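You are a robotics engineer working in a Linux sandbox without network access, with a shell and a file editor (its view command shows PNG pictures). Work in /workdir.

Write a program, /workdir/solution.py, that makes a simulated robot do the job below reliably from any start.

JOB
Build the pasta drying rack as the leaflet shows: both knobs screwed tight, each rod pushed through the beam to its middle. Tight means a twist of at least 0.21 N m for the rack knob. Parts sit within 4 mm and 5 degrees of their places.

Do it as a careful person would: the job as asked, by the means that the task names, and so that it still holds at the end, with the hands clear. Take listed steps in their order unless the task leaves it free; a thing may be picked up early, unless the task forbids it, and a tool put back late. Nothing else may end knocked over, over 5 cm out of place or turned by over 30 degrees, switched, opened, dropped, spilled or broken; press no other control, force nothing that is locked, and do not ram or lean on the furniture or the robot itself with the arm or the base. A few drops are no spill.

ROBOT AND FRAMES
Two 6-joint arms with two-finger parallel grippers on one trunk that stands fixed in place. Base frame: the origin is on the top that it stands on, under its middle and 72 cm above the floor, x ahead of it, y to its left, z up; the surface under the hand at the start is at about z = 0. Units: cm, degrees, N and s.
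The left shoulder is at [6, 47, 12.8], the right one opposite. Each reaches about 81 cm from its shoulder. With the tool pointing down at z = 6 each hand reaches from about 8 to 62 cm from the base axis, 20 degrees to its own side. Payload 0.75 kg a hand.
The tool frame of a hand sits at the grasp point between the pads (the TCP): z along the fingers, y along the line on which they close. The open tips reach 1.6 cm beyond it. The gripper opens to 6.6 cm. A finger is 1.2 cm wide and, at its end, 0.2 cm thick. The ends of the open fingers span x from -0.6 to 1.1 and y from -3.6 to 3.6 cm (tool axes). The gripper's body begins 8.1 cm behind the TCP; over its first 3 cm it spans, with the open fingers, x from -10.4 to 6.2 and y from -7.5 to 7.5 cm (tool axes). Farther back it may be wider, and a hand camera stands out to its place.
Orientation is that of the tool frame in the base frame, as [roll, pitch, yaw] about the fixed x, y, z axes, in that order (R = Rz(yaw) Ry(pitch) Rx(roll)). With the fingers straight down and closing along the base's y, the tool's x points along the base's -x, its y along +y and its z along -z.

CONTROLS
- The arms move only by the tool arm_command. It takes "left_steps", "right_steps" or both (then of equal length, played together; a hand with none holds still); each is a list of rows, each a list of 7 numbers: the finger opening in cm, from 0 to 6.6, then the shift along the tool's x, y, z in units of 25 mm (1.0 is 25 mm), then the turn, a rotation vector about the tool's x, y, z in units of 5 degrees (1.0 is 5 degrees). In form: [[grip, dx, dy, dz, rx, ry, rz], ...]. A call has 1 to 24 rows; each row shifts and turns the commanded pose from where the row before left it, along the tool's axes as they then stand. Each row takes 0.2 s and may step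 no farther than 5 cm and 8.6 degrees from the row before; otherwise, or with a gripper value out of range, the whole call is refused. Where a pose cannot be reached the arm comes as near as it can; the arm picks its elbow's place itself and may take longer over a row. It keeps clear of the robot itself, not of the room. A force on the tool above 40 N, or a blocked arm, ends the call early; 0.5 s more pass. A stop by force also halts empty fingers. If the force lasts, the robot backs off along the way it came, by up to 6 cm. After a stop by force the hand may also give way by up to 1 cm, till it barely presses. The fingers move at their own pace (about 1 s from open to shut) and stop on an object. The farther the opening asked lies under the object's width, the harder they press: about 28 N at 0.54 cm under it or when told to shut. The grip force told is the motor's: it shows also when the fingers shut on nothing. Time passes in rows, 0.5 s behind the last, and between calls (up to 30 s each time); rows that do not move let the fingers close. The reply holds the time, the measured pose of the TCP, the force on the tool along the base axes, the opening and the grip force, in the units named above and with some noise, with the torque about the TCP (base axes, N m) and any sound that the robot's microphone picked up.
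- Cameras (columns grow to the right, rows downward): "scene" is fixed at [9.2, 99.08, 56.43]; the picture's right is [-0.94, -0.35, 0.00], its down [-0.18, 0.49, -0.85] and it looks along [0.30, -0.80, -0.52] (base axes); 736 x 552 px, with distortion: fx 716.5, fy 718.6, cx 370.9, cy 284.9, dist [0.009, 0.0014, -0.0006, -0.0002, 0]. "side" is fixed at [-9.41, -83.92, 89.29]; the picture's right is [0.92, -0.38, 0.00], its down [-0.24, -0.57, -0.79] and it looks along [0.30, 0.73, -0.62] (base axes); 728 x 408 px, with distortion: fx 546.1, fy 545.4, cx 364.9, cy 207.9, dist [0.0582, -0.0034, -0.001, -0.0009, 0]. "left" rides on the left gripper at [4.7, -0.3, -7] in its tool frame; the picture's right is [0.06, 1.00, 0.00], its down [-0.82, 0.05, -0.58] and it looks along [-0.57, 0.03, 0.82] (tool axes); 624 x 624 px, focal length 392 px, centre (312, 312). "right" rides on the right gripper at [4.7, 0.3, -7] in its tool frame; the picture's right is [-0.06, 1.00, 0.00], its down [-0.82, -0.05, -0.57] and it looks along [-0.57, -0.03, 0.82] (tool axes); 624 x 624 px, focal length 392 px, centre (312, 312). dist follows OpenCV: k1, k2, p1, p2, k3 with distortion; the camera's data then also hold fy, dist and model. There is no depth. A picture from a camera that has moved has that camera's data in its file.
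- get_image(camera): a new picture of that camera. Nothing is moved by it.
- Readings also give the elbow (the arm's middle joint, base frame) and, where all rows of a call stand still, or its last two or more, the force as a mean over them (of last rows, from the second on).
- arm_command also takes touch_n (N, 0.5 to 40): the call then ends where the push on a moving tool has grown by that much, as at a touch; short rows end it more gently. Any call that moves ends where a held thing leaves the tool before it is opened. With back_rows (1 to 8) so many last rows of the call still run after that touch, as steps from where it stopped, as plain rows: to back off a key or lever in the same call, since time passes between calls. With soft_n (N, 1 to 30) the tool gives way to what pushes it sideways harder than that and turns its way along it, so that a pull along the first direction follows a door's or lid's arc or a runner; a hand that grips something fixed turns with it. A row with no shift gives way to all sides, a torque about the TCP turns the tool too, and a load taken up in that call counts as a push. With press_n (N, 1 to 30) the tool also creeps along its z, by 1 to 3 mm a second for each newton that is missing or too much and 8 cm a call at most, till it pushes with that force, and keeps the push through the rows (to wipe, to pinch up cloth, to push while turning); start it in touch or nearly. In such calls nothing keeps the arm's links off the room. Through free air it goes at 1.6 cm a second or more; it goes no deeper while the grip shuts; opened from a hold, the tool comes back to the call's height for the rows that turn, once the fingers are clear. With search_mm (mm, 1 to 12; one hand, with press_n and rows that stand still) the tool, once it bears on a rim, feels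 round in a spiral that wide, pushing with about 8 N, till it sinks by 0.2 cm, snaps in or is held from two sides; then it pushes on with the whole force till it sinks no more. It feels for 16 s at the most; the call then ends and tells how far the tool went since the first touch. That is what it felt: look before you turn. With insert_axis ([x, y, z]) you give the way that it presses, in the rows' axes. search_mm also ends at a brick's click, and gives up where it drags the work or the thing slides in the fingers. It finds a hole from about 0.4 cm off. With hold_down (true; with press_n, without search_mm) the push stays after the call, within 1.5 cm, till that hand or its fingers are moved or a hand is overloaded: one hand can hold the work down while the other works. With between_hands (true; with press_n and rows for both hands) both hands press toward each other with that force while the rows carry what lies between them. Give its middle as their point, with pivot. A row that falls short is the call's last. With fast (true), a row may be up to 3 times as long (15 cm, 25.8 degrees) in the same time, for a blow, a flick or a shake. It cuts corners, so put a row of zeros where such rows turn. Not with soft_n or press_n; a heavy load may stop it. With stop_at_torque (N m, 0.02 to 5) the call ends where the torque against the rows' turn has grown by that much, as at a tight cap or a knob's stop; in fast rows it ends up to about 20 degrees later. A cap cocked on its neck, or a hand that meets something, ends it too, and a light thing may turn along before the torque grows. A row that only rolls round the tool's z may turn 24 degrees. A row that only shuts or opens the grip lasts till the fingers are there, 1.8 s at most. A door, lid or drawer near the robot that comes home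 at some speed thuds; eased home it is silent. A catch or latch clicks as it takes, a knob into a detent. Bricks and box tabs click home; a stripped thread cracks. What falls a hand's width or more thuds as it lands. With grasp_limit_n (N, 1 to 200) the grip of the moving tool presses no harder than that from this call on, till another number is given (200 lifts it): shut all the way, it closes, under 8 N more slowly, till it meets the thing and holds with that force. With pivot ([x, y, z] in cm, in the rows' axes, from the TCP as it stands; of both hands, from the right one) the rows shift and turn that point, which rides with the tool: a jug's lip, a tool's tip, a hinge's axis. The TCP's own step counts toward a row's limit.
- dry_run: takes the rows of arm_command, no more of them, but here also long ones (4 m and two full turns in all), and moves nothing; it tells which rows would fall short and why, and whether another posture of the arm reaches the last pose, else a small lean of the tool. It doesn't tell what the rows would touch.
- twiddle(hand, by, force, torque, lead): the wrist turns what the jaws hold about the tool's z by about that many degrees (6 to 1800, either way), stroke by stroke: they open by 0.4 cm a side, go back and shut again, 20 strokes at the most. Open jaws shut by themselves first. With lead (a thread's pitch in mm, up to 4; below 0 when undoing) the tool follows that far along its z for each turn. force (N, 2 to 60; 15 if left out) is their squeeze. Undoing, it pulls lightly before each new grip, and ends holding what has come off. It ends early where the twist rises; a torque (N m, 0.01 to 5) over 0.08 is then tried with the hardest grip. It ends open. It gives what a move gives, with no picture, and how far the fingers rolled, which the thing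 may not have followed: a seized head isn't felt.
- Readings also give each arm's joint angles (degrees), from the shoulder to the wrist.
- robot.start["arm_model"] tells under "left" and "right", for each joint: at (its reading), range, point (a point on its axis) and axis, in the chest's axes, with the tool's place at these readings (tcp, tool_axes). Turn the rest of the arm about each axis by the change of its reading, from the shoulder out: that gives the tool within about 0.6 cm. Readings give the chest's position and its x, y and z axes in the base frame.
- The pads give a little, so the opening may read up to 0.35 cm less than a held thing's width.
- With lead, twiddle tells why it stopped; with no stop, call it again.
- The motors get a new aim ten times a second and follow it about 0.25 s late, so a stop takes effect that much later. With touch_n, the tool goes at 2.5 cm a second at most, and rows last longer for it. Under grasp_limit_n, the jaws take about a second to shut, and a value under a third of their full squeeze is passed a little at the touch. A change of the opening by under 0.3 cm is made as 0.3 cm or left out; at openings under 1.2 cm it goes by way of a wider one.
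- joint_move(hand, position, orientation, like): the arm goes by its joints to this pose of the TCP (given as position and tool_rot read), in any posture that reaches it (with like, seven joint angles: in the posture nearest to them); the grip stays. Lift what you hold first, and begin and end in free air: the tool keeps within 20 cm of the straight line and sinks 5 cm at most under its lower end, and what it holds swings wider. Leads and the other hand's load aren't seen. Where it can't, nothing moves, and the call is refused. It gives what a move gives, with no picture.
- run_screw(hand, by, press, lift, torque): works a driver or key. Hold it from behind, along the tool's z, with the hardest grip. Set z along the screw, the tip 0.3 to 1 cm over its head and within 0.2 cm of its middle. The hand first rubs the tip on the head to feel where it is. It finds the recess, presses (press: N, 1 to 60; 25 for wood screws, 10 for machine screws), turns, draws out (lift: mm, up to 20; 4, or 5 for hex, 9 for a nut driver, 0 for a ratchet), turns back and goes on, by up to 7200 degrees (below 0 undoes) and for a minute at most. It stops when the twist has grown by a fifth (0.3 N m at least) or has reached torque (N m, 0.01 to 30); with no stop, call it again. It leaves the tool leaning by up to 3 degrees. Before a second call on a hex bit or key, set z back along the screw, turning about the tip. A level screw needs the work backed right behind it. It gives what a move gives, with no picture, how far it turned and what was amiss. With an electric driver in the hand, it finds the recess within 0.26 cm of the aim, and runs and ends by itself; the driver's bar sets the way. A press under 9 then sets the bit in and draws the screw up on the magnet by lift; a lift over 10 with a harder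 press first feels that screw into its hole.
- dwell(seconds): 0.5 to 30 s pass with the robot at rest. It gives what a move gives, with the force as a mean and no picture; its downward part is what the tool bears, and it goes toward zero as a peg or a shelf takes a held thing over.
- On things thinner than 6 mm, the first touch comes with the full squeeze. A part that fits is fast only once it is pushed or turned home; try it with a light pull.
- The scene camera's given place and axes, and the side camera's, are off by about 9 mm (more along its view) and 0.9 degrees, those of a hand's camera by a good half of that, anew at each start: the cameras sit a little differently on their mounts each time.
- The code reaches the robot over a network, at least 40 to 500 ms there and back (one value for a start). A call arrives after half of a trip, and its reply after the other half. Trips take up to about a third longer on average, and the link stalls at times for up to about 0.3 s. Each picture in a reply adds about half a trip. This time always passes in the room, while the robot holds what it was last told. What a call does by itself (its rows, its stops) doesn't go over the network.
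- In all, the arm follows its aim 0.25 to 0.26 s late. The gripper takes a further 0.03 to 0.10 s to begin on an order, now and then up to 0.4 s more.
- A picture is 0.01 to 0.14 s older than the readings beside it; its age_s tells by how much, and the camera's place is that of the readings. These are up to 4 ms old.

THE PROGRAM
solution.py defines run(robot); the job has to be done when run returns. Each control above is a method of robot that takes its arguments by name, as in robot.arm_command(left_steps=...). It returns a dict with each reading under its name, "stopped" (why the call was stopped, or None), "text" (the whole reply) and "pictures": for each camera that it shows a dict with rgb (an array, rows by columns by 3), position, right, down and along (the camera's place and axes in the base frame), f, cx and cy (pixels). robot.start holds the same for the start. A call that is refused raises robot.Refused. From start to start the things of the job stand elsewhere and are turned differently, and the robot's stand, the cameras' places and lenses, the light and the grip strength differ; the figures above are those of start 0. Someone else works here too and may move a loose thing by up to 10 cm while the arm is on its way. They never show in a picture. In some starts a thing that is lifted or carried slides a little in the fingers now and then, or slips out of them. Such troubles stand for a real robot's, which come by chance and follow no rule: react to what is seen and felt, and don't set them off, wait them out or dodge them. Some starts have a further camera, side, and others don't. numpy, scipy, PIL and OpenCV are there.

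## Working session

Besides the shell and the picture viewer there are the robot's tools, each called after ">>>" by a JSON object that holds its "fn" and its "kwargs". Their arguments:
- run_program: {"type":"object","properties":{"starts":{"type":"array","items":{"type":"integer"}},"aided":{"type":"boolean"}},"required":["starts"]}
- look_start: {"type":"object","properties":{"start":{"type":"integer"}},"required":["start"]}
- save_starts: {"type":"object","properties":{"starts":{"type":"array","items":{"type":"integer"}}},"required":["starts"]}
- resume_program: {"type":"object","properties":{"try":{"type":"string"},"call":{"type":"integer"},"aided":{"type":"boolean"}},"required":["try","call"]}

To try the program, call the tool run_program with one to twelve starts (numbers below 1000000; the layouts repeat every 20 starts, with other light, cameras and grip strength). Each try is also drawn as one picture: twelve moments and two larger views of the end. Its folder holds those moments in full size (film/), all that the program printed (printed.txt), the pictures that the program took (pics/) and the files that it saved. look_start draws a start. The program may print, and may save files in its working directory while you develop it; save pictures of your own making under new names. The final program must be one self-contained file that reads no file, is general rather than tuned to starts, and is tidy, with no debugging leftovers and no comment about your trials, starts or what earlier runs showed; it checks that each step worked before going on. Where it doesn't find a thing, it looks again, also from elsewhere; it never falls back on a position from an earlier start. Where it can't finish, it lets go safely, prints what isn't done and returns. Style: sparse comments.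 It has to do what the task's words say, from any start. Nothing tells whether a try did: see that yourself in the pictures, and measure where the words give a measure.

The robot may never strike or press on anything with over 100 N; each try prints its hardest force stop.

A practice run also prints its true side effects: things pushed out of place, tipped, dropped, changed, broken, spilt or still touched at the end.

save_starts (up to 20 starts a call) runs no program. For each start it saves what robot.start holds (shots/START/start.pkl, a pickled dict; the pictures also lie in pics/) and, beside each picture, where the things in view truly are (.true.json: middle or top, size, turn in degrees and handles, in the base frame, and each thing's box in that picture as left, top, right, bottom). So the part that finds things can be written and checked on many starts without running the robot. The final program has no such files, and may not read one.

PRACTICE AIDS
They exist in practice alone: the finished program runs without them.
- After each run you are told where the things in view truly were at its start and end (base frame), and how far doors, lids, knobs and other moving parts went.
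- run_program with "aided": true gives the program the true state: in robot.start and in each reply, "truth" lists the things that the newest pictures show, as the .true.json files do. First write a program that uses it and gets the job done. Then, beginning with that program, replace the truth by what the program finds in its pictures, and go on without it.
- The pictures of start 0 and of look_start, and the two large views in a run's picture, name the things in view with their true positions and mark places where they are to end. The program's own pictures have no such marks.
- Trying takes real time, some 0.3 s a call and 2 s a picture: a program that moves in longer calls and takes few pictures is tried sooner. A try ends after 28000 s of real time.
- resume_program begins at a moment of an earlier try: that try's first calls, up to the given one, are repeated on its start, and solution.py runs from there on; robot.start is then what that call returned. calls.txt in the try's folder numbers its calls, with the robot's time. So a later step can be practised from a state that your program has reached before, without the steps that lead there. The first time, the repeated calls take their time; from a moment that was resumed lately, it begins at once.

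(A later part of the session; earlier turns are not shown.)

```bash
cd /workdir; cat src/a_geometry.py src/b_shapes.py src/c_vision.py src/c_zfinding.py
```

```text
"""Builds the pasta drying rack: posts, beam, knobs, rods. Lengths in cm, angles in degrees."""
import contextlib
import itertools

import cv2
import numpy as np
from scipy.linalg import block_diag
from scipy.spatial.transform import Rotation

X, Y, Z = np.eye(3)
DOWN = np.diag([-1.0, 1.0, -1.0])
inv = np.linalg.inv
norm = np.linalg.norm


class Trouble(Exception):
    """A step did not work and may be tried again."""


def unit(v):
    return v / np.maximum(norm(v, axis=-1, keepdims=True), 1e-9)


def rot(vector):
    return cv2.Rodrigues(np.radians(np.asarray(vector, float)))[0]


def turn_of(R):
    return Rotation.from_matrix(R).as_rotvec(degrees=True)


def pose(R=None, p=(0, 0, 0)):
    M = np.eye(4)
    M[:3, :3] = np.eye(3) if R is None else R
    M[:3, 3] = p
    return M


def shift(*p):
    return pose(None, np.ravel(p))


def twist(x):
    return pose(rot(x[3:]), x[:3])


def untwist(M):
    return np.r_[M[:3, 3], turn_of(M[:3, :3])]


def apply(M, P):
    return np.asarray(P) @ M[:3, :3].T + M[:3, 3]


def blend(A, B, s):
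    return pose(rot(s * turn_of(B[:3, :3] @ A[:3, :3].T)) @ A[:3, :3], A[:3, 3] + s * (B - A)[:3, 3])


def square(R):
    u, _, v = np.linalg.svd(R)
    return u @ v


def heading(v):
    return np.degrees(np.arctan2(v[1], v[0]))


def angle(a, b):
    return np.degrees(np.arctan2(norm(np.cross(a, b)), np.dot(a, b)))


def swing(a, b):
    """The least rotation that takes one direction to another."""
    return rot(unit(np.cross(a, b)) * angle(a, b))


def about(point, R):
    return pose(R, point - R @ point)


def spin(axis, degrees):
    """Rotation matrices about a base axis, for an array of angles."""
    a = np.radians(degrees)
    i, j = (axis + 1) % 3, (axis + 2) % 3
    R = np.zeros(np.shape(a) + (3, 3))
    R[..., axis, axis] = 1
    R[..., i, i] = R[..., j, j] = np.cos(a)
    R[..., j, i] = np.sin(a)
    R[..., i, j] = -np.sin(a)
    return R


# Outlines. A row holds: point, tangent, the normals of the two faces that meet, rounding, kind.

WOOD, SOCKET, HOLE, RED, PLAIN = range(5)


def edge(a, b, rounding, n1, n2, kind, step=0.4):
    count = max(4, int(norm(b - a) / step))
    points = a + np.outer((np.arange(count) + 0.5) / count, b - a)
    return np.hstack([points, np.tile(np.r_[unit(b - a), n1, n2, rounding, kind], (count, 1))])


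def box_outline(size, rounding, centre=(0, 0, 0)):
    half, axes, rows = np.array(size) / 2 - rounding, np.eye(3), []
    for k, s, t in itertools.product(range(3), (-1, 1), (-1, 1)):
        n1, n2 = s * axes[k - 1], t * axes[k - 2]
        middle, along = centre + half * (n1 + n2), half * axes[k]
        rows.append(edge(middle - along, middle + along, rounding, n1, n2, WOOD, 0.4 if half[k] > 3 else 0.2))
    return np.vstack(rows)


def socket_outline(centre):
    rows = []
    for n in (X, -X, Y, -Y):
        middle, along = centre - n * 1.33 - Z * 0.2, np.cross(n, Z) * 0.9
        rows.append(edge(middle - along, middle + along, 0.2, Z, n, SOCKET, 0.15))
    return np.vstack(rows)


def ring(centre, axis, radius, kind, rounding=0.0, count=16):
    u = unit(np.cross(axis, [0.3, 0.5, 0.8]))
    a = np.arange(count) * 2 * np.pi / count
    out = np.outer(np.cos(a), u) + np.outer(np.sin(a), np.cross(axis, u))
    return np.hstack([centre + radius * out, np.cross(axis, out), np.tile(axis, (count, 1)),
                      -out if kind == HOLE else out, np.tile([rounding, kind], (count, 1))])


def cylinder_outline(a, b, radius, kind, step=0.4):
    return np.vstack([edge(a, b, radius, 0 * X, 0 * X, kind, step), edge(b, a, radius, 0 * X, 0 * X, kind, step)])


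def placed(M, rows):
    return np.hstack([apply(M, rows[:, :3]), rows[:, 3:12] @ np.kron(np.eye(3), M[:3, :3].T), rows[:, 12:]])


def contour(rows, eye):
    """The outline's points as seen from eye, their outward normals, and which of them show."""
    point, tangent, n1, n2, rounding, kind = rows[:, :3], rows[:, 3:6], rows[:, 6:9], rows[:, 9:12], rows[:, 12], rows[:, 13]
    sight = unit(eye - point)
    out = unit(np.cross(tangent, sight))
    out[np.sum(out * (n2 + n1 * (kind != HOLE)[:, None]), 1) < 0] *= -1
    face1, face2 = np.sum(sight * n1, 1), np.sum(sight * n2, 1)
    shows = (np.sum(out * n1, 1) > -0.01) & (np.sum(out * n2, 1) > -0.01)
    shows = np.where(kind == HOLE, face1 > 0.72, shows)
    shows &= (kind != SOCKET) | (face1 > 0.3) & (face2 < -0.1)
    return point + rounding[:, None] * out, out, shows


SOCKET_Y, SOCKET_DEPTH = 14.0, 2.1
POST_LENGTH, STUD_LENGTH = 22.0, 3.9
HOLE_YS = 3.6 * np.arange(-3, 4)
ROD_LENGTH = 24.0

SIZES = {"base": (11, 32, 2.6), "beam": (2.8, 32, 2.8), "post": (2.2, 2.2, POST_LENGTH),
         "rod": (ROD_LENGTH, 1, 1), "knob": (3, 3, 2.4)}
OUTLINES = {
    "base": np.vstack([box_outline(SIZES["base"], 0.4)] +
                      [socket_outline(s * SOCKET_Y * Y + 1.3 * Z) for s in (-1, 1)]),
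    "beam": np.vstack([box_outline(SIZES["beam"], 0.2)] +
                      [ring(s * SOCKET_Y * Y + 1.29 * n, n, 0.365, HOLE) for s in (-1, 1) for n in (Z, -Z)] +
                      [ring(y * Y + 1.285 * n, n, 0.535, HOLE) for y in HOLE_YS for n in (X, -X)]),
    "post": box_outline(SIZES["post"], 0.15),
    "rod": np.vstack([cylinder_outline(-11.8 * X, 11.8 * X, 0.5, WOOD)] +
                     [ring(11.9 * n, n, 0.4, WOOD, 0.1, 24) for n in (X, -X)]),
    "knob": np.vstack([ring(0.84 * Z, Z, 1.09, RED, 0.38, 48), ring(-0.08 * Z, -Z, 1.09, RED, 0.38, 48),
                       cylinder_outline(-0.08 * Z, 0.84 * Z, 1.47, RED, 0.2)]),
}


class Part:
    """A rigid part. Its place is kept in the frame of its holder: an arm, another part, or none."""

    def __init__(self, kind, place):
        self.kind, self.place, self.holder = kind, place, None
        self.half, self.outline = np.array(SIZES[kind]) / 2, OUTLINES[kind]

    @property
    def pose(self):
        return self.holder.pose @ self.place if self.holder else self.place

    @pose.setter
    def pose(self, M):
        self.place = inv(self.holder.pose) @ M if self.holder else M

    @property
    def box(self):
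        stud = Z * STUD_LENGTH / 2 * (self.kind == "post")
        return self.pose @ shift(stud), self.half + stud

    @property
    def spine(self):
        """Points along its length."""
        return apply(self.pose, np.outer(np.linspace(-1, 1, 5), self.half * np.eye(3)[np.argmax(self.half)]))

    @property
    def ghost(self):
        """Last known in mid-air, with nothing to hold it."""
        return not self.holder and self.place[2, 3] > 6

    @property
    def astray(self):
        """Not lying at the height at which its kind is laid out."""
        return np.abs(self.spine[:, 2] - LEVELS[self.kind][0]).max() > 0.35

    def hand_to(self, holder):
        M = self.pose
        self.holder = holder
        self.pose = M

    def lines_up(self, eye, points):
        """Which points of its own frame are seen behind this part, and which against it."""
        ray = points - eye
        ray[np.abs(ray) < 1e-9] = 1e-9
        t = (np.array([-1, 1])[:, None, None] * (self.half + 0.1) - eye) / ray
        enter, leave = t.min(0).max(1), t.max(0).min(1)
        hit, nearer = (enter < leave) & (leave > 0), enter < 1 - 0.3 / norm(ray, axis=1)
        return hit & nearer, hit & ~nearer


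# Seeing

# One finger as the hand camera sees it, in the tool's frame with y counted from its pad.
FINGER = np.array([[0.8, 0, 1.65], [-0.2, 0, 1.65], [-2.2, 0.5, -5.5], [-2.2, 0.5, -9],
                   [-2.2, 12, -9], [1.4, 12, -2.4], [1.4, 3.0, -2.4], [0.8, 0.2, 1.65]])


def sample(image, pixels):
    pixels = pixels.astype(np.float32)
    return cv2.remap(image, pixels[..., 0], pixels[..., 1], cv2.INTER_LINEAR)


def colour_cast(rgb):
    """The camera's tint, read off the grey table."""
    colours = cv2.GaussianBlur(rgb.astype(np.float32), (0, 0), 2)[::4, ::4].reshape(-1, 3)
    colours = colours[(colours.min(1) > 70) & (colours.max(1) < 215)]
    tints, cast = colours / colours.mean(1, keepdims=True), np.ones(3)
    for window in (0.14, 0.07, 0.03):
        cast = np.median(np.vstack([cast, tints[norm(tints - cast, axis=1) < window]]), 0)
    return cast


def woodiness(red, green, blue):
    """From 0 to 1. Overexposed wood loses its warmth but outshines what is around it; brown wood is redder."""
    glare = cv2.morphologyEx(green, cv2.MORPH_TOPHAT, np.ones((21, 21))) * np.clip((green - 185) / 25, 0, 1)
    warmth = (red - blue) / (red + blue + 20) + np.interp(red, [120, 200, 225, 250], [-0.13, -0.06, -0.05, 0.03]) + glare / 400
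    hue = (red - green) / np.maximum(red - blue, 1)
    return (np.clip(warmth / 0.14, 0, 1) * np.clip((0.62 - hue) / 0.06 + np.maximum(green - 195, 0), 0, 1)).astype(np.float32)


class View:
    """One picture of a hand camera."""

    def __init__(self, arm, picture):
        self.arm, self.joints, self.rgb = arm, arm.read_joints, picture["rgb"]
        self.tool, self.width, self.pose = arm.tool, arm.width, arm.tool @ arm.mount
        self.focus, self.centre = picture["f"], np.array([picture["cx"], picture["cy"]]) - 0.5
        unclipped = np.clip((255 - self.rgb.max(2, keepdims=True)) / 15, 0, 1)
        cast = 1 + (np.median(arm.casts, 0) - 1) * unclipped
        self.colour = cv2.GaussianBlur((self.rgb / cast).astype(np.float32), (0, 0), 0.7)
        red, green, blue = cv2.split(self.colour)
        self.grey, self.red = (red + green + blue) / 3, (red - green) / (red + green + 20)
        self.wood = woodiness(red, green, blue)
        self.free = self.clear_of_fingers(arm)

    def clear_of_fingers(self, arm):
        free = np.ones(self.grey.shape, np.uint8)
        for side in (-1, 1):
            corners = self.project(apply(arm.tool, (FINGER + Y * arm.width / 2) * [1, side, 1]))
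            cv2.fillPoly(free, [corners.round().astype(np.int32)], 0)
        margin = 9 if arm.calibrated else 41
        return cv2.erode(free, np.ones((margin, margin), np.uint8)).astype(np.float32)

    def pixels(self, P):
        return self.focus * P[..., :2] / np.maximum(P[..., 2:], 0.5) + self.centre

    def project(self, points):
        return self.pixels(apply(inv(self.pose), points))

    def rays(self, pixels):
        flat = (np.asarray(pixels, float) - self.centre) / self.focus
        return unit(np.concatenate([flat, np.ones_like(flat[..., :1])], -1) @ self.pose[:3, :3].T)

    def seek(self, pixels, normals, kinds, reach):
        """Offsets along the normals to the picture's edges; where one is sharp, where blurred, where one could be."""
        offsets = np.arange(-reach - 3, reach + 3.01, 0.5)
        grid = pixels[:, None] + normals[:, None] * offsets[:, None]
        across = normals[:, None, ::-1] * [1, -1]

        def profile(image):
            return sum(sample(image, grid + k * across) for k in (-1, 0, 1)) / 3

        def fall(values, span=3):
            return np.roll(values, span, 1) - np.roll(values, -span, 1)

        colour, wood = profile(self.colour), profile(self.wood)
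        shade = fall(np.log(colour.mean(2) + 20))
        shadowed = 0.8 * np.minimum(np.abs(shade), 0.45) * np.roll(wood, 3, 1)
        coarse = np.select([kinds[:, None] == kind for kind in (WOOD, RED, PLAIN)],
                           [fall(wood) + shadowed, 2.5 * fall(profile(self.red)), 2 * np.abs(shade)], 1.5 * shade)
        free = sample(self.free, grid) > 0.99
        free &= np.roll(free, 6, 1) & np.roll(free, -6, 1) & (np.abs(offsets) <= reach)
        rows = np.arange(len(pixels))
        k = np.argmax(coarse * free * np.exp(-0.5 * (offsets / (0.8 * reach)) ** 2), 1)
        open_view = free[:, len(offsets) // 2]
        found = open_view & free[rows, k] & (coarse[rows, k] > 0.2)
        close, step = found & (np.abs(offsets[k]) <= 1.5), fall(colour, 4)[rows, k]
        fine = np.sum(fall(colour, 2) * (step - 0.9 * step.mean(1, keepdims=True))[:, None], 2)
        k = np.argmax(np.where(np.abs(np.arange(len(offsets)) - k[:, None]) <= 3, fine, -1e9), 1)
        k = np.clip(k, 1, len(offsets) - 2)
        before, peak, after = (fine[rows, k + d] for d in (-1, 0, 1))
        found &= (peak > before) & (peak >= after)
        offsets = offsets[k] + 0.25 * (before - after) / np.where(found, before - 2 * peak + after, -1)
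        return offsets, found, close & ~found, open_view

    def relative(self, part):
        """The part's pose in the camera's frame."""
        return inv(self.arm.mount) @ part.place if part.holder is self.arm else inv(self.pose) @ part.pose

    def edges_of(self, part, others, reach):
        """The part's outline rows with an edge point, these points, their normals, and the counts blurred and sought."""
        M = self.relative(part)
        points, out, shows = contour(part.outline, inv(M)[:3, 3])
        P, kinds = apply(M, points), part.outline[:, 13].copy()
        shows &= (P[:, 2] > 2) & np.all(np.abs(self.pixels(P) - self.centre) < self.centre - 3, 1)
        if not shows.any():
            return part.outline[:0], P[:0, :2], P[:0, :2], 0, 0
        for other in others:
            if other is not part:
                back = inv(self.relative(other))
                behind, against = other.lines_up(back[:3, 3], apply(back, P))
                shows &= ~behind
                kinds[against & (kinds == WOOD)] = PLAIN
        rows, P, out, kinds = part.outline[shows], P[shows], out[shows] @ M[:3, :3].T, kinds[shows]
        if not len(rows):
            return rows, P[:, :2], P[:, :2], 0, 0
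        pixels = self.pixels(P)
        normals = unit(self.pixels(P + 0.01 * rows[:, 3:6] @ M[:3, :3].T) - pixels)[:, ::-1] * [1, -1]
        normals[np.sum((self.pixels(P + 0.01 * out) - pixels) * normals, 1) < 0] *= -1
        stride = np.maximum(8 / P[:, 2:], 1)
        offsets, found, blurred, open_view = self.seek(pixels, normals * stride, kinds, reach)
        found &= (kinds != PLAIN) | (reach < 9) | (part.holder is self.arm)
        due = open_view & (kinds != PLAIN) & (kinds != HOLE)
        targets = pixels + normals * stride * offsets[:, None]
        return rows[found], targets[found], (normals / stride)[found], np.sum(blurred & due), np.sum(due | found)


def misfit(view, part, rows, targets, normals):
    """Distances of the outline from its edge points, and their slopes for a twist of part and camera."""
    M = view.relative(part)
    points = contour(rows, inv(M)[:3, 3])[0]
    P = apply(M, points)
    depth = np.maximum(P[:, 2:], 0.5)
    slope = view.focus / depth * np.c_[normals, -np.sum(normals * P[:, :2] / depth, 1)]
    local = slope @ M[:3, :3]
    return (np.sum((view.pixels(P) - targets) * normals, 1), np.c_[local, np.radians(np.cross(points, local))],
            -np.c_[slope, np.radians(np.cross(P, slope))] * (part.holder is not view.arm))


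FIXED = (1e-4,) * 6
STEADY = (0.04,) * 3 + (0.06,) * 3


def spread_about(frame, part, spread):
    """The covariance, in the part's frame, of shifts and turns that are independent in another frame."""
    M = inv(part.pose) @ frame
    carry = np.kron(np.eye(2), M[:3, :3])
    carry[:3, 3:] = np.radians(np.cross(M[:3, 3], M[:3, :3].T).T)
    return carry @ np.diag(np.square(spread)) @ carry.T


class Fit:
    """Moves parts and cameras, each within its spread, till the outlines lie on the pictures' edges."""

    def __init__(self, views, spreads, others=(), reaches=(12, 8, 5, 3, 3)):
        parts = [thing for thing in spreads if thing not in views]
        things = parts + list(views)
        priors = [thing.pose for thing in things]
        spreads = [spreads.get(thing, STEADY) for thing in things]
        weights = block_diag(*[inv(s if np.ndim(s) == 2 else np.diag(np.square(s))) for s in spreads])
        others = list(dict.fromkeys([*parts, *others]))
        members = [(i, member) for i, part in enumerate(parts) for member in others
                   if member is part or member.holder is part and member not in parts and member.kind != "rod"]
        for reach in reaches:
            found = [(i, j, member, *view.edges_of(member, others, reach))
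                     for i, member in members for j, view in enumerate(views, len(parts))]
            found = [entry for entry in found if entry[-1]]
            for scale in np.array([0.8, 0.4, 0.25, 0.17]) * reach:
                drift = np.concatenate([untwist(inv(prior) @ thing.pose) for prior, thing in zip(priors, things)])
                hessian, gradient = weights.copy(), weights @ drift
                self.matched, self.tally = {p: [p.outline[:0]] for p in others}, {p: np.zeros(2) for p in others}
                for i, j, member, rows, targets, normals, blurred, sought in found:
                    own = rows if member is parts[i] else placed(member.place, rows)
                    error, *slopes = misfit(things[j], parts[i], own, targets, normals)
                    slopes, block = np.hstack(slopes), np.r_[6 * i:6 * i + 6, 6 * j:6 * j + 6]
                    weight = 1 / (1 + (error / scale) ** 2) ** 2 / (1 + scale ** 2)
                    hessian[np.ix_(block, block)] += slopes.T @ (slopes * weight[:, None])
                    gradient[block] += slopes.T @ (weight * error)
                    self.matched[member].append(rows[np.abs(error) < 1.0])
                    self.tally[member] += np.sum(np.abs(error) < 1.2) + blurred, sought
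                steps = np.linalg.solve(hessian, -gradient).reshape(-1, 6)
                for thing, M in [(thing, thing.pose @ twist(x)) for thing, x in zip(things, steps)]:
                    thing.pose = M
        self.matched = {p: np.vstack(rows) for p, rows in self.matched.items()}
        covariance = inv(hessian)
        self.covariance = {thing: covariance[6 * i:6 * i + 6, 6 * i:6 * i + 6] for i, thing in enumerate(things)}

    def share(self, part):
        return self.tally[part][0] / max(self.tally[part][1], 30)

    def doubt(self, part):
        return np.sqrt(np.diag(self.covariance[part]))


# Finding parts: the pictures are laid flat on the table and searched for each part's footprint.

CELL = 0.25
GROUND = np.stack(np.meshgrid(np.arange(-3, 60, CELL), np.arange(-44, 76, CELL), indexing="ij"), -1)
CORNERS = np.array(list(itertools.product((-1, 1), repeat=3)))
RESTING = {"base": rot(-90 * Z), "beam": rot(-90 * Z), "post": rot(90 * Y), "rod": np.eye(3), "knob": np.eye(3)}
# The height at which each kind is laid out, then those at which it may lie after a fall.
LEVELS = {"base": (1.3,), "beam": (1.4, 2.7, 4), "post": (1.1, 2.4, 3.7), "rod": (1.7, 0.5, 3), "knob": (1.2, 2.4, 3.8)}


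def plan_view(views, kind, known, height):
    """From -0.5 (table) to 0.5 (the part's colour); 0 where the table is hidden."""
    points = np.dstack([GROUND, np.full(GROUND.shape[:2], height)])
    total, weights = 0, 1e-12
    for view in views:
        free = view.free.copy()
        for part in known:
            corners = np.clip(view.pixels(apply(view.relative(part), CORNERS * (part.half + 0.25))), -2e4, 2e4)
            cv2.fillConvexPoly(free, cv2.convexHull(corners.round().astype(np.int32)), 0)
        sight, pixels = view.pose[:3, 3] - points, view.project(points)
        weight = sight[..., 2] ** 6 / norm(sight, axis=-1) ** 8 * (sample(free, pixels) > 0.99)
        colour = np.clip(view.red * 5 - 0.9, 0, 1) if kind == "knob" else view.wood
        total, weights = total + weight * (sample(colour, pixels) - 0.5), weights + weight
    return (total / weights).astype(np.float32)


def footprint(kind, yaw):
    length, width, height = np.abs(RESTING[kind] @ SIZES[kind])
    gap, count = 0.2 * height + 0.15, int((length / 2 + 3) / CELL)
    cells = np.stack(np.meshgrid(*[np.arange(-count, count + 1) * CELL] * 2, indexing="ij"), -1)
    along, across = np.moveaxis(np.abs(cells @ spin(2, yaw)[:2, :2]), -1, 0) - [[[length / 2]], [[width / 2]]]
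    inside = (along < -0.2) & (across < -0.15)
    sides = (along < 0) & (across > gap) & (across < gap + 0.8)
    ends = (across < 0) & (along > gap) & (along < gap + 1.2)
    return (inside / inside.sum() - 0.65 * sides / sides.sum() - 0.35 * ends / ends.sum()).astype(np.float32)


def candidates(views, kind, known, height, least=0.4, most=20):
    """Parts of that kind where the pictures suggest one, the likeliest first."""
    plan = plan_view(views, kind, known, height)
    yaws = np.arange(-90, 90, 180 if kind == "knob" else 2.5)
    scores = np.array([cv2.filter2D(plan, -1, footprint(kind, yaw), borderType=cv2.BORDER_CONSTANT) for yaw in yaws])
    best, which = scores.max(0), scores.argmax(0)
    R = RESTING[kind]
    for _ in range(most):
        cell = np.unravel_index(best.argmax(), best.shape)
        if best[cell] < least:
            return
        turn = spin(2, yaws[which[cell]] + 180 * (kind in ("base", "beam") and yaws[which[cell]] < 0))
        part = Part(kind, pose(turn @ R, (*GROUND[cell], height)))
        best[np.all(np.abs((GROUND - GROUND[cell]) @ turn[:2, :2]) < np.abs(R @ part.half)[:2] + 1.2, -1)] = 0
        yield part


def stud_evidence(views, post, others):
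    """Above zero where the pictures show the stud at the post's +z end, below zero for the other end."""
    evidence = 0
    for view, end in itertools.product(views, (1, -1)):
        M = view.relative(post)
        axis = apply(M, np.outer(np.linspace(12, 14.5, 10), end * Z))
        across = unit(np.cross(axis, M[:3, 2]))
        pixels = view.pixels(axis[:, None] + across[:, None] * np.linspace(-0.7, 0.7, 15)[:, None])
        backs = [(other, inv(view.relative(other))) for other in others if other is not post]
        hidden = any(other.lines_up(back[:3, 3], apply(back, axis))[0].any() for other, back in backs)
        if not hidden and axis[:, 2].min() > 2 and sample(view.free, pixels).min() > 0.99:
            grey = np.log(sample(view.grey, pixels) + 20)
            evidence += end * (min(np.median(np.abs(np.diff(grey[:, 2:-2], 2)).sum(1)), 0.45) - 0.15)
    return evidence
```

```bash
cd /workdir; ls runs | tail -15; ls runs/047_start50; cat dev/r.sh; for s in runs/047_*; do echo $s; grep -h "stroke" $s/printed.txt | cut -c1-260; done
```

```text
045_start32
045_start33
046_start29
047_start40
047_start41
047_start42
047_start43
047_start44
047_start45
047_start46
047_start47
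047_start48
047_start50
047_start51
047_start52
c0.pkl
c1.pkl
c10.pkl
c11.pkl
c12.pkl
c13.pkl
c14.pkl
c15.pkl
c2.pkl
c3.pkl
c4.pkl
c5.pkl
c6.pkl
c7.pkl
c8.pkl
c9.pkl
calls.txt
film
film.png
fits.pkl
pics
printed.txt
solution.py
trace.txt
views.pkl
#!/bin/bash
# usage: r.sh RUN  - one line of events per start
for d in $(ls -d /workdir/runs/$1_start* | sort -t t -k3 -n); do echo "--- ${d##*start}: $(grep -E "^(the |rod |calib|find|bring|a shifted|GAVE|CRASH|VERD|SOUND|real|Not done|The rack)|SLIP|blocked" $d/printed.txt | cut -c1-170 | uniq -c | sed 's/^ *1 //; s/^ *//' | head -${2:-9} | tr '\n' '|')"; done
runs/047_start40
f79   stroke 6 [-0.07 -0.01 -0.02 -0.03 -0.04 -0.05] [0.   0.02 0.11 0.17 0.17 0.2  0.22 0.24 0.27 0.19]
f79   stroke 7 [-0.07 -0.01 -0.02 -0.03 -0.04 -0.05] [0.   0.17 0.16 0.05]
f79   stroke 8 [-0.07 -0.01 -0.02 -0.03 -0.04 -0.05] [0.   0.03 0.02 0.1  0.13 0.19 0.05]
f88   stroke 7 [-0.02 -0.06 -0.01 -0.03 -0.04 -0.05 -0.04] [0.   0.09 0.1  0.16 0.17 0.22 0.3  0.21]
runs/047_start41
f56   stroke 6 [-0.07 -0.05 -0.07  0.03 -0.02 -0.  ] [0.   0.13 0.17 0.12 0.07]
f56   stroke 7 [-0.07 -0.05 -0.07  0.03 -0.02 -0.  ] [0.   0.27 0.27 0.24 0.21 0.14]
f56   stroke 8 [-0.07 -0.05 -0.07  0.03 -0.02 -0.  ] [0.   0.13 0.31 0.32]
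f65   stroke 6 [-0.08 -0.02 -0.05 -0.   -0.02 -0.05] [0.   0.07 0.1  0.15 0.14 0.17 0.23 0.24 0.27 0.26 0.35]
runs/047_start42
f86   stroke 6 [-0.02 -0.06 -0.03 -0.07 -0.04 -0.02] [0.   0.17 0.26 0.24 0.27 0.33]
f95   stroke 6 [-0.01 -0.06 -0.05 -0.04 -0.03 -0.05] [0.   0.01 0.13 0.13 0.2  0.15 0.24 0.26 0.27 0.34]
runs/047_start43
f122   stroke 6 [ 0.02 -0.05 -0.01 -0.05 -0.01 -0.02] [0.   0.15 0.19 0.27 0.27 0.22 0.17]
f122   stroke 7 [ 0.02 -0.05 -0.01 -0.05 -0.01 -0.02] [0.   0.28 0.36]
f131   stroke 6 [-0.04 -0.05 -0.01  0.02 -0.02 -0.04] [0.   0.12 0.13 0.17 0.2  0.29 0.25 0.36]
runs/047_start44
f87   stroke 6 [-0.   -0.02 -0.05 -0.02 -0.03 -0.03] [0.   0.16 0.09 0.13 0.05]
f87   stroke 7 [-0.   -0.02 -0.05 -0.02 -0.03 -0.03] [0.   0.26 0.3  0.26 0.2 ]
f96   stroke 6 [-0.04 -0.07 -0.06 -0.02 -0.08  0.  ] [0.   0.02 0.06 0.08 0.11 0.15 0.15 0.23 0.27 0.31 0.29 0.32 0.31 0.24]
runs/047_start45
f87   stroke 6 [-0.03 -0.04 -0.04 -0.02 -0.08 -0.01] [0.   0.04 0.05 0.06 0.09 0.16 0.19 0.21 0.23 0.3  0.33]
f96   stroke 6 [-0.02 -0.07 -0.03 -0.06 -0.03 -0.03] [0.   0.12 0.11 0.09 0.04]
f96   stroke 7 [-0.02 -0.07 -0.03 -0.06 -0.03 -0.03] [0.   0.27 0.31 0.23]
runs/047_start46
f109   stroke 6 [-0.06 -0.06 -0.05 -0.03 -0.01 -0.06] [0.   0.13 0.18 0.19 0.21 0.23 0.24 0.33]
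f118   stroke 6 [-0.06 -0.02 -0.05  0.   -0.01 -0.03] [0.   0.17 0.03]
f118   stroke 7 [-0.06 -0.02 -0.05  0.   -0.01 -0.03] [0.   0.19 0.13 0.1 ]
f118   stroke 8 [-0.06 -0.02 -0.05  0.   -0.01 -0.03] [0.   0.39]
runs/047_start47
f80   stroke 7 [-0.02 -0.02 -0.05 -0.02 -0.05 -0.01 -0.03] [0.   0.   0.03 0.12 0.16 0.21 0.23 0.24 0.25 0.3  0.31 0.35]
f89   stroke 6 [-0.06 -0.01 -0.02 -0.04 -0.06 -0.03] [0.   0.09 0.1  0.06 0.08 0.15 0.16 0.21 0.25 0.25 0.34]
runs/047_start48
f88   stroke 6 [-0.06 -0.05 -0.01 -0.01 -0.03 -0.05] [0.   0.2  0.23 0.18 0.06]
f88   stroke 7 [-0.06 -0.05 -0.01 -0.01 -0.03 -0.05] [0.   0.22 0.3  0.24 0.02]
f102   stroke 6 [-0.03 -0.   -0.03 -0.1  -0.04 -0.07] [0.   0.1  0.18 0.15 0.06]
f102   stroke 7 [-0.03 -0.   -0.03 -0.1  -0.04 -0.07] [0.   0.19 0.23 0.26 0.23 0.15]
f102   stroke 8 [-0.03 -0.   -0.03 -0.1  -0.04 -0.07] [0.   0.23 0.3  0.33]
runs/047_start50
f89   stroke 6 [-0.03 -0.03 -0.01 -0.04 -0.05 -0.03] [0.   0.07 0.1  0.03]
f89   stroke 7 [-0.03 -0.03 -0.01 -0.04 -0.05 -0.03] [0.   0.2  0.16 0.16 0.08]
f89   stroke 8 [-0.03 -0.03 -0.01 -0.04 -0.05 -0.03] [0.   0.28 0.26 0.18]
f89   stroke 9 [-0.03 -0.03 -0.01 -0.04 -0.05 -0.03] [0.   0.2  0.31 0.32 0.23]
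f98   stroke 6 [-0.02 -0.04 -0.02 -0.08 -0.03 -0.03] [0.   0.04 0.02 0.05 0.07 0.03 0.05 0.07 0.07]
f98   stroke 7 [-0.02 -0.04 -0.02 -0.08 -0.03 -0.03] [0.   0.08 0.07 0.18 0.15 0.17 0.17 0.15]
f98   stroke 8 [-0.02 -0.04 -0.02 -0.08 -0.03 -0.03] [0.   0.16 0.15 0.16 0.16 0.23 0.22 0.25 0.24 0.21 0.14]
f98   stroke 9 [-0.02 -0.04 -0.02 -0.08 -0.03 -0.03] [0.   0.08 0.02 0.06 0.02 0.06]
f98   stroke 10 [-0.02 -0.04 -0.02 -0.08 -0.03 -0.03] [0.   0.11 0.01]
f98   stroke 11 [-0.02 -0.04 -0.02 -0.08 -0.03 -0.03] [0.   0.11 0.01]
f98   stroke 12 [-0.02 -0.04 -0.02 -0.08 -0.03 -0.03] [0.   0.01 0.05 0.07 0.01 0.13 0.13 0.2  0.17 0.02]
runs/047_start51
f78   stroke 6 [-0.04 -0.05 -0.06 -0.02 -0.07 -0.04] [0.   0.06 0.02 0.08 0.12 0.09 0.13 0.14 0.22 0.22 0.26 0.29 0.33]
f87   stroke 6 [-0.02 -0.03 -0.05 -0.06 -0.04 -0.  ] [0.   0.12 0.12 0.15 0.11 0.07]
f87   stroke 7 [-0.02 -0.03 -0.05 -0.06 -0.04 -0.  ] [0.   0.19 0.24 0.34]
runs/047_start52
f91   stroke 6 [-0.06 -0.04 -0.02 -0.06 -0.06 -0.02] [0.   0.03 0.1  0.12 0.13 0.17 0.25 0.27 0.33]
f100   stroke 6 [-0.05 -0.05 -0.04 -0.06 -0.01 -0.05] [0.   0.01 0.   0.04 0.03 0.   0.01 0.08 0.06 0.07 0.14 0.17 0.17 0.24 0.26 0.28 0.33]
```

```bash
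cd /workdir; cat dev/ed.py; cat dev/mock.py; cat dev/t39.py; grep -n '"rest"' src/*.py dev/*.py | cut -c1-120; grep -h "light" runs/047*/printed.txt | awk '{print $3}' | sort -n | uniq -c | tr '\n' ';'; echo; grep -h "review" runs/047*/printed.txt | head -3; grep -h "  rod " runs/047*/printed.txt | awk '{printf "%.1f\n",$3}' | sort -n | uniq -c | tr '\n' ';'
```

```text
def sub(f,a,b):
    f='/workdir/src/'+f if '/' not in f else f
    s=open(f).read(); assert s.count(a)==1,(f,s.count(a),a); open(f,'w').write(s.replace(a,b))
def cut(f,a,b,new):
    f='/workdir/src/'+f; s=open(f).read(); i=s.index(a); j=s.index(b,i) if b else len(s); open(f,'w').write(s[:i]+new+s[j:])
import sys,time; sys.path.insert(0,'/workdir/dev')
import lab
from lay import *
class F:
    matched=type('D',(dict,),{'__missing__':lambda s,k:[0]})()
    def share(s,p): return 1
    def doubt(s,p): return np.zeros(6)
def setq(a,q): a.joints=np.array(q); a.tool=a.tool_at(q)
def drive(a,path,*x,**k):
    c=a.cell; c.minslack=min(c.minslack,*map(a.slack,path)); setq(a,path[-1])
def jaws(a,o,*x):
    a.grip=o; a.width=o
    if o==0:
        near=min((p for p in a.cell.room.parts if p.kind!='base'),key=lambda p:box_distance(p.pose,p.half,np.r_[apply(a.tool,Z),0])); a.width=WIDTHS[near.kind]
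def roll(a,d,s,**k):
    setq(a,a.joints+[0,0,0,0,0,d]); a.torque=.5; return 'stop_at_torque' in k
Arm.anchor=lambda a,*x:None; Job.review_rods=lambda c:None
def inspect(c,kind,y):
    holder,place=c.seat(kind,y); d,dirs,_,_=INSPECTIONS[kind]; c.left.jaws(6.6); p=Part(kind,holder.pose@place)
    if kind=="rod": c.post_observer(y); dirs=[]
    for x in dirs:
        c.look_at(c.left,p.spine,d,c.base.pose[:3,:3]@x,30)
        e=angle((holder.pose@place)[:3,3]-(c.left.tool@c.left.mount)[:3,3],c.base.pose[:3,:3]@x)
        if e>25: c.log.append(f'{kind}{e:.0f}')
    return np.zeros(6)
Job.inspect=inspect
def look(a):
    v=Dummy(); v.tool=a.tool; v.pose=a.tool@a.mount; return v
Arm.drive=drive; Arm.jaws=jaws; Arm.look=look; Arm.roll=roll
Cell.find_stud=lambda *a:None; Cell.call=lambda *a,**k:None; Cell.fit=lambda *a,**k:F()
def survey(c): pass
Cell.align=lambda *a,**k:F()
Cell.survey=survey
def sight_rod(c,rod,y,views,offs):
    if len(views)==2 and EARLY: offs=[min(offs[0],EARLY)]
    rod.place=shift(offs[0],y,0); return rod.place[0,3]
Job.sight_rod=sight_rod; EARLY=0
po=Job.post_observer
def pob(c,y):
    po(c,y); cam=c.right.tool@c.right.mount; d=apply(c.beam.pose,y*Y)-cam[:3,3]; c.obs.append((norm(d),angle(d,c.base.pose[:3,:3]@(0,1,-.7))))
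Job.post_observer=pob
offer=Job.offer
def of(c,r): c.log.append('H'); offer(c,r)
Job.offer=of
def n(*a):
    if a[0].strip() in('slide',) and np.ndim(a[1]): C.log.append(a[0].strip()[0]+' '.join(str(np.round(x,1)) for x in a[1:]))
    if a[0].strip()=='rolls': C.log.append('%s/%d'%(a[2],a[1]))
lab.note=n
for s in (map(int,sys.argv[1:]) if sys.argv[1:] else range(20)):
    c,T=world(s); C=c; c.log=[]; c.obs=[]; c.minslack=99; t0=time.time()
    for a in c.arms: setq(a,a.posture(HOMES[a.name]))
    if len([p for p in c.room.parts if p.kind=='rod'])<7: print(s,'few parts',len(c.room.parts))
    for name,step,check,*w in c.steps():
        if name=='calibration': continue
        try: step(*w); assert not check or check(*w)
        except Trouble as e: c.log.append(f'FAIL {name}: {e}'); break
    print(s,'%.0fs'%(time.time()-t0),'slack %.0f'%c.minslack,np.max(c.obs or [(0,0)],0).round(),*c.log,flush=True)
import re,glob,sys,numpy as np
np.set_printoptions(suppress=True,linewidth=160,precision=2)
def nums(s): return [float(x) for x in re.findall(r'-?\d+\.?\d*(?:e-?\d+)?',s)]
A=[]
for d in sorted(sum([glob.glob(f'/workdir/runs/{r}_start*') for r in sys.argv[1:]],[])):
    L=open(d+'/printed.txt').read().split('## the last')[0].split('\n'); prev=None
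    for l in L:
        if l.startswith('## '): name=l[3:]
        if '  both' in l: b0=nums(l.split('both')[1])[3:9]; prev=None; done=False
        if '  rolls' in l: tilt=l.split('rolls')[1]
        if '  beam ' in l and 'off' not in l: b=nums(l.split('beam')[1])[2:]
        if '  rod ' in l and 'inspect' not in l: r=nums(l.split('rod')[1])
        if '  slide' in l and not l.split('slide')[1].strip().startswith('['):
            n=nums(l.split('slide')[1]); row=np.r_[n,r[7:9],np.subtract(b,b0)[[0,4]]]
            if not done:
                if abs(row[7])>.3:
                    done=True; print(d[-7:],name,tilt,'prev',prev,'now',row)
                else: A.append(row)
            prev=row
A=np.array(A); print(len(A),'aim off hx hy hz pitch yaw bx blean'); print(A.mean(0)); print(A.std(0)); print(np.percentile(np.abs(A),95,axis=0))
src/f_job.py:49:        self.room.fixtures["rest"] = (pose(rods[0].pose[:3, :3], (*middle[:2], 0)), np.array([8.7, 13.5,
     33 0.0;      1 0.68;      1 0.7;      1 0.72;      1 0.85;     10 0.86;      9 0.87;     15 0.88;      8 0.89;      3 0.9;      4 0.91;      4 0.92;      1 0.93;     18 0.94;     14 0.95;     16 0.96;      1 0.97;
f602   review -10.8 True [  0.01 -10.8   -0.03   0.    -0.07   0.08]
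f603   review -7.2 True [ 0.05 -7.21 -0.04 -0.    0.09 -0.53]
f604   review -3.6 True [ 0.02 -3.62 -0.03 -0.    0.05 -0.88]
      5 0.4;     10 0.5;     44 0.6;     60 0.7;    545 0.8;    533 0.9;     38 1.0;
```

```bash
cd /workdir; python dev/t39.py 047 2>&1 | tail -40 | cut -c1-220
```

```text
start42 rod 1  34 (-20, 0) prev [-1.89 -1.95  0.04  0.23  0.13  0.6  -0.58 -0.08 -0.5 ] now [-0.69 -1.56  0.11  0.09  0.15 -0.77  0.54  0.41  1.7 ]
start42 rod 4  18 (0, 0) prev [-2.99 -3.3   0.   -0.31 -0.01 -0.13  0.02  0.08  0.03] now [-1.79 -3.12  0.07 -0.36  0.01 -0.09  0.18  0.33  1.24]
start42 rod 4  19 (0, 0) prev None now [ 0.    0.55 -0.15  0.11  0.23  2.34 -1.39 -0.83 -1.59]
start43 rod 6  17 (0, 0) prev [-2.06 -2.2  -0.04 -0.07  0.3  -0.44  0.19  0.28  0.17] now [-0.86 -1.78  0.28 -0.14  0.2  -0.98  0.6   0.75  1.12]
start50 rod 1  22 (0, 0) prev [-0.79 -1.07 -0.02  0.05 -0.02  0.76 -0.41  0.17 -0.1 ] now [ 0.28 -0.1  -0.06 -0.02  0.07  0.19 -0.16  0.35  0.26]
start51 rod 6  13 (0, 0) prev [ 0.08 -0.34  0.17 -0.02  0.15 -0.51  0.67  0.18  0.35] now [ 0.42 -0.39  0.26 -0.14  0.05 -0.98  1.03  0.36  1.19]
start51 rod 7  14 (0, 0) prev [-1.92 -1.83 -0.06  0.02 -0.06 -0.44  0.73  0.16  0.29] now [-0.72 -1.5   0.36 -0.07 -0.22 -1.25  0.88  0.56  1.09]
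start52 rod 5  13 (0, 0) prev [-3.98 -4.05 -0.04 -0.02  0.21 -1.74  1.29 -0.03  0.29] now [-2.78 -2.86  0.35 -0.11 -0.02 -1.32  1.04  0.6   0.53]
start52 rod 5  13 (0, 0) prev [-1.47 -1.55  0.04  0.12  0.05 -1.53  1.    0.07  0.38] now [-0.27 -0.79  0.19 -0.01 -0.06 -1.96  1.45  0.39  1.1 ]
609 aim off hx hy hz pitch yaw bx blean
[-3.02 -3.16  0.01 -0.01  0.01  0.03  0.04  0.04  0.03]
[2.4  2.36 0.09 0.08 0.11 0.65 0.43 0.08 0.29]
[6.75 6.81 0.17 0.17 0.23 1.34 0.86 0.17 0.63]
```

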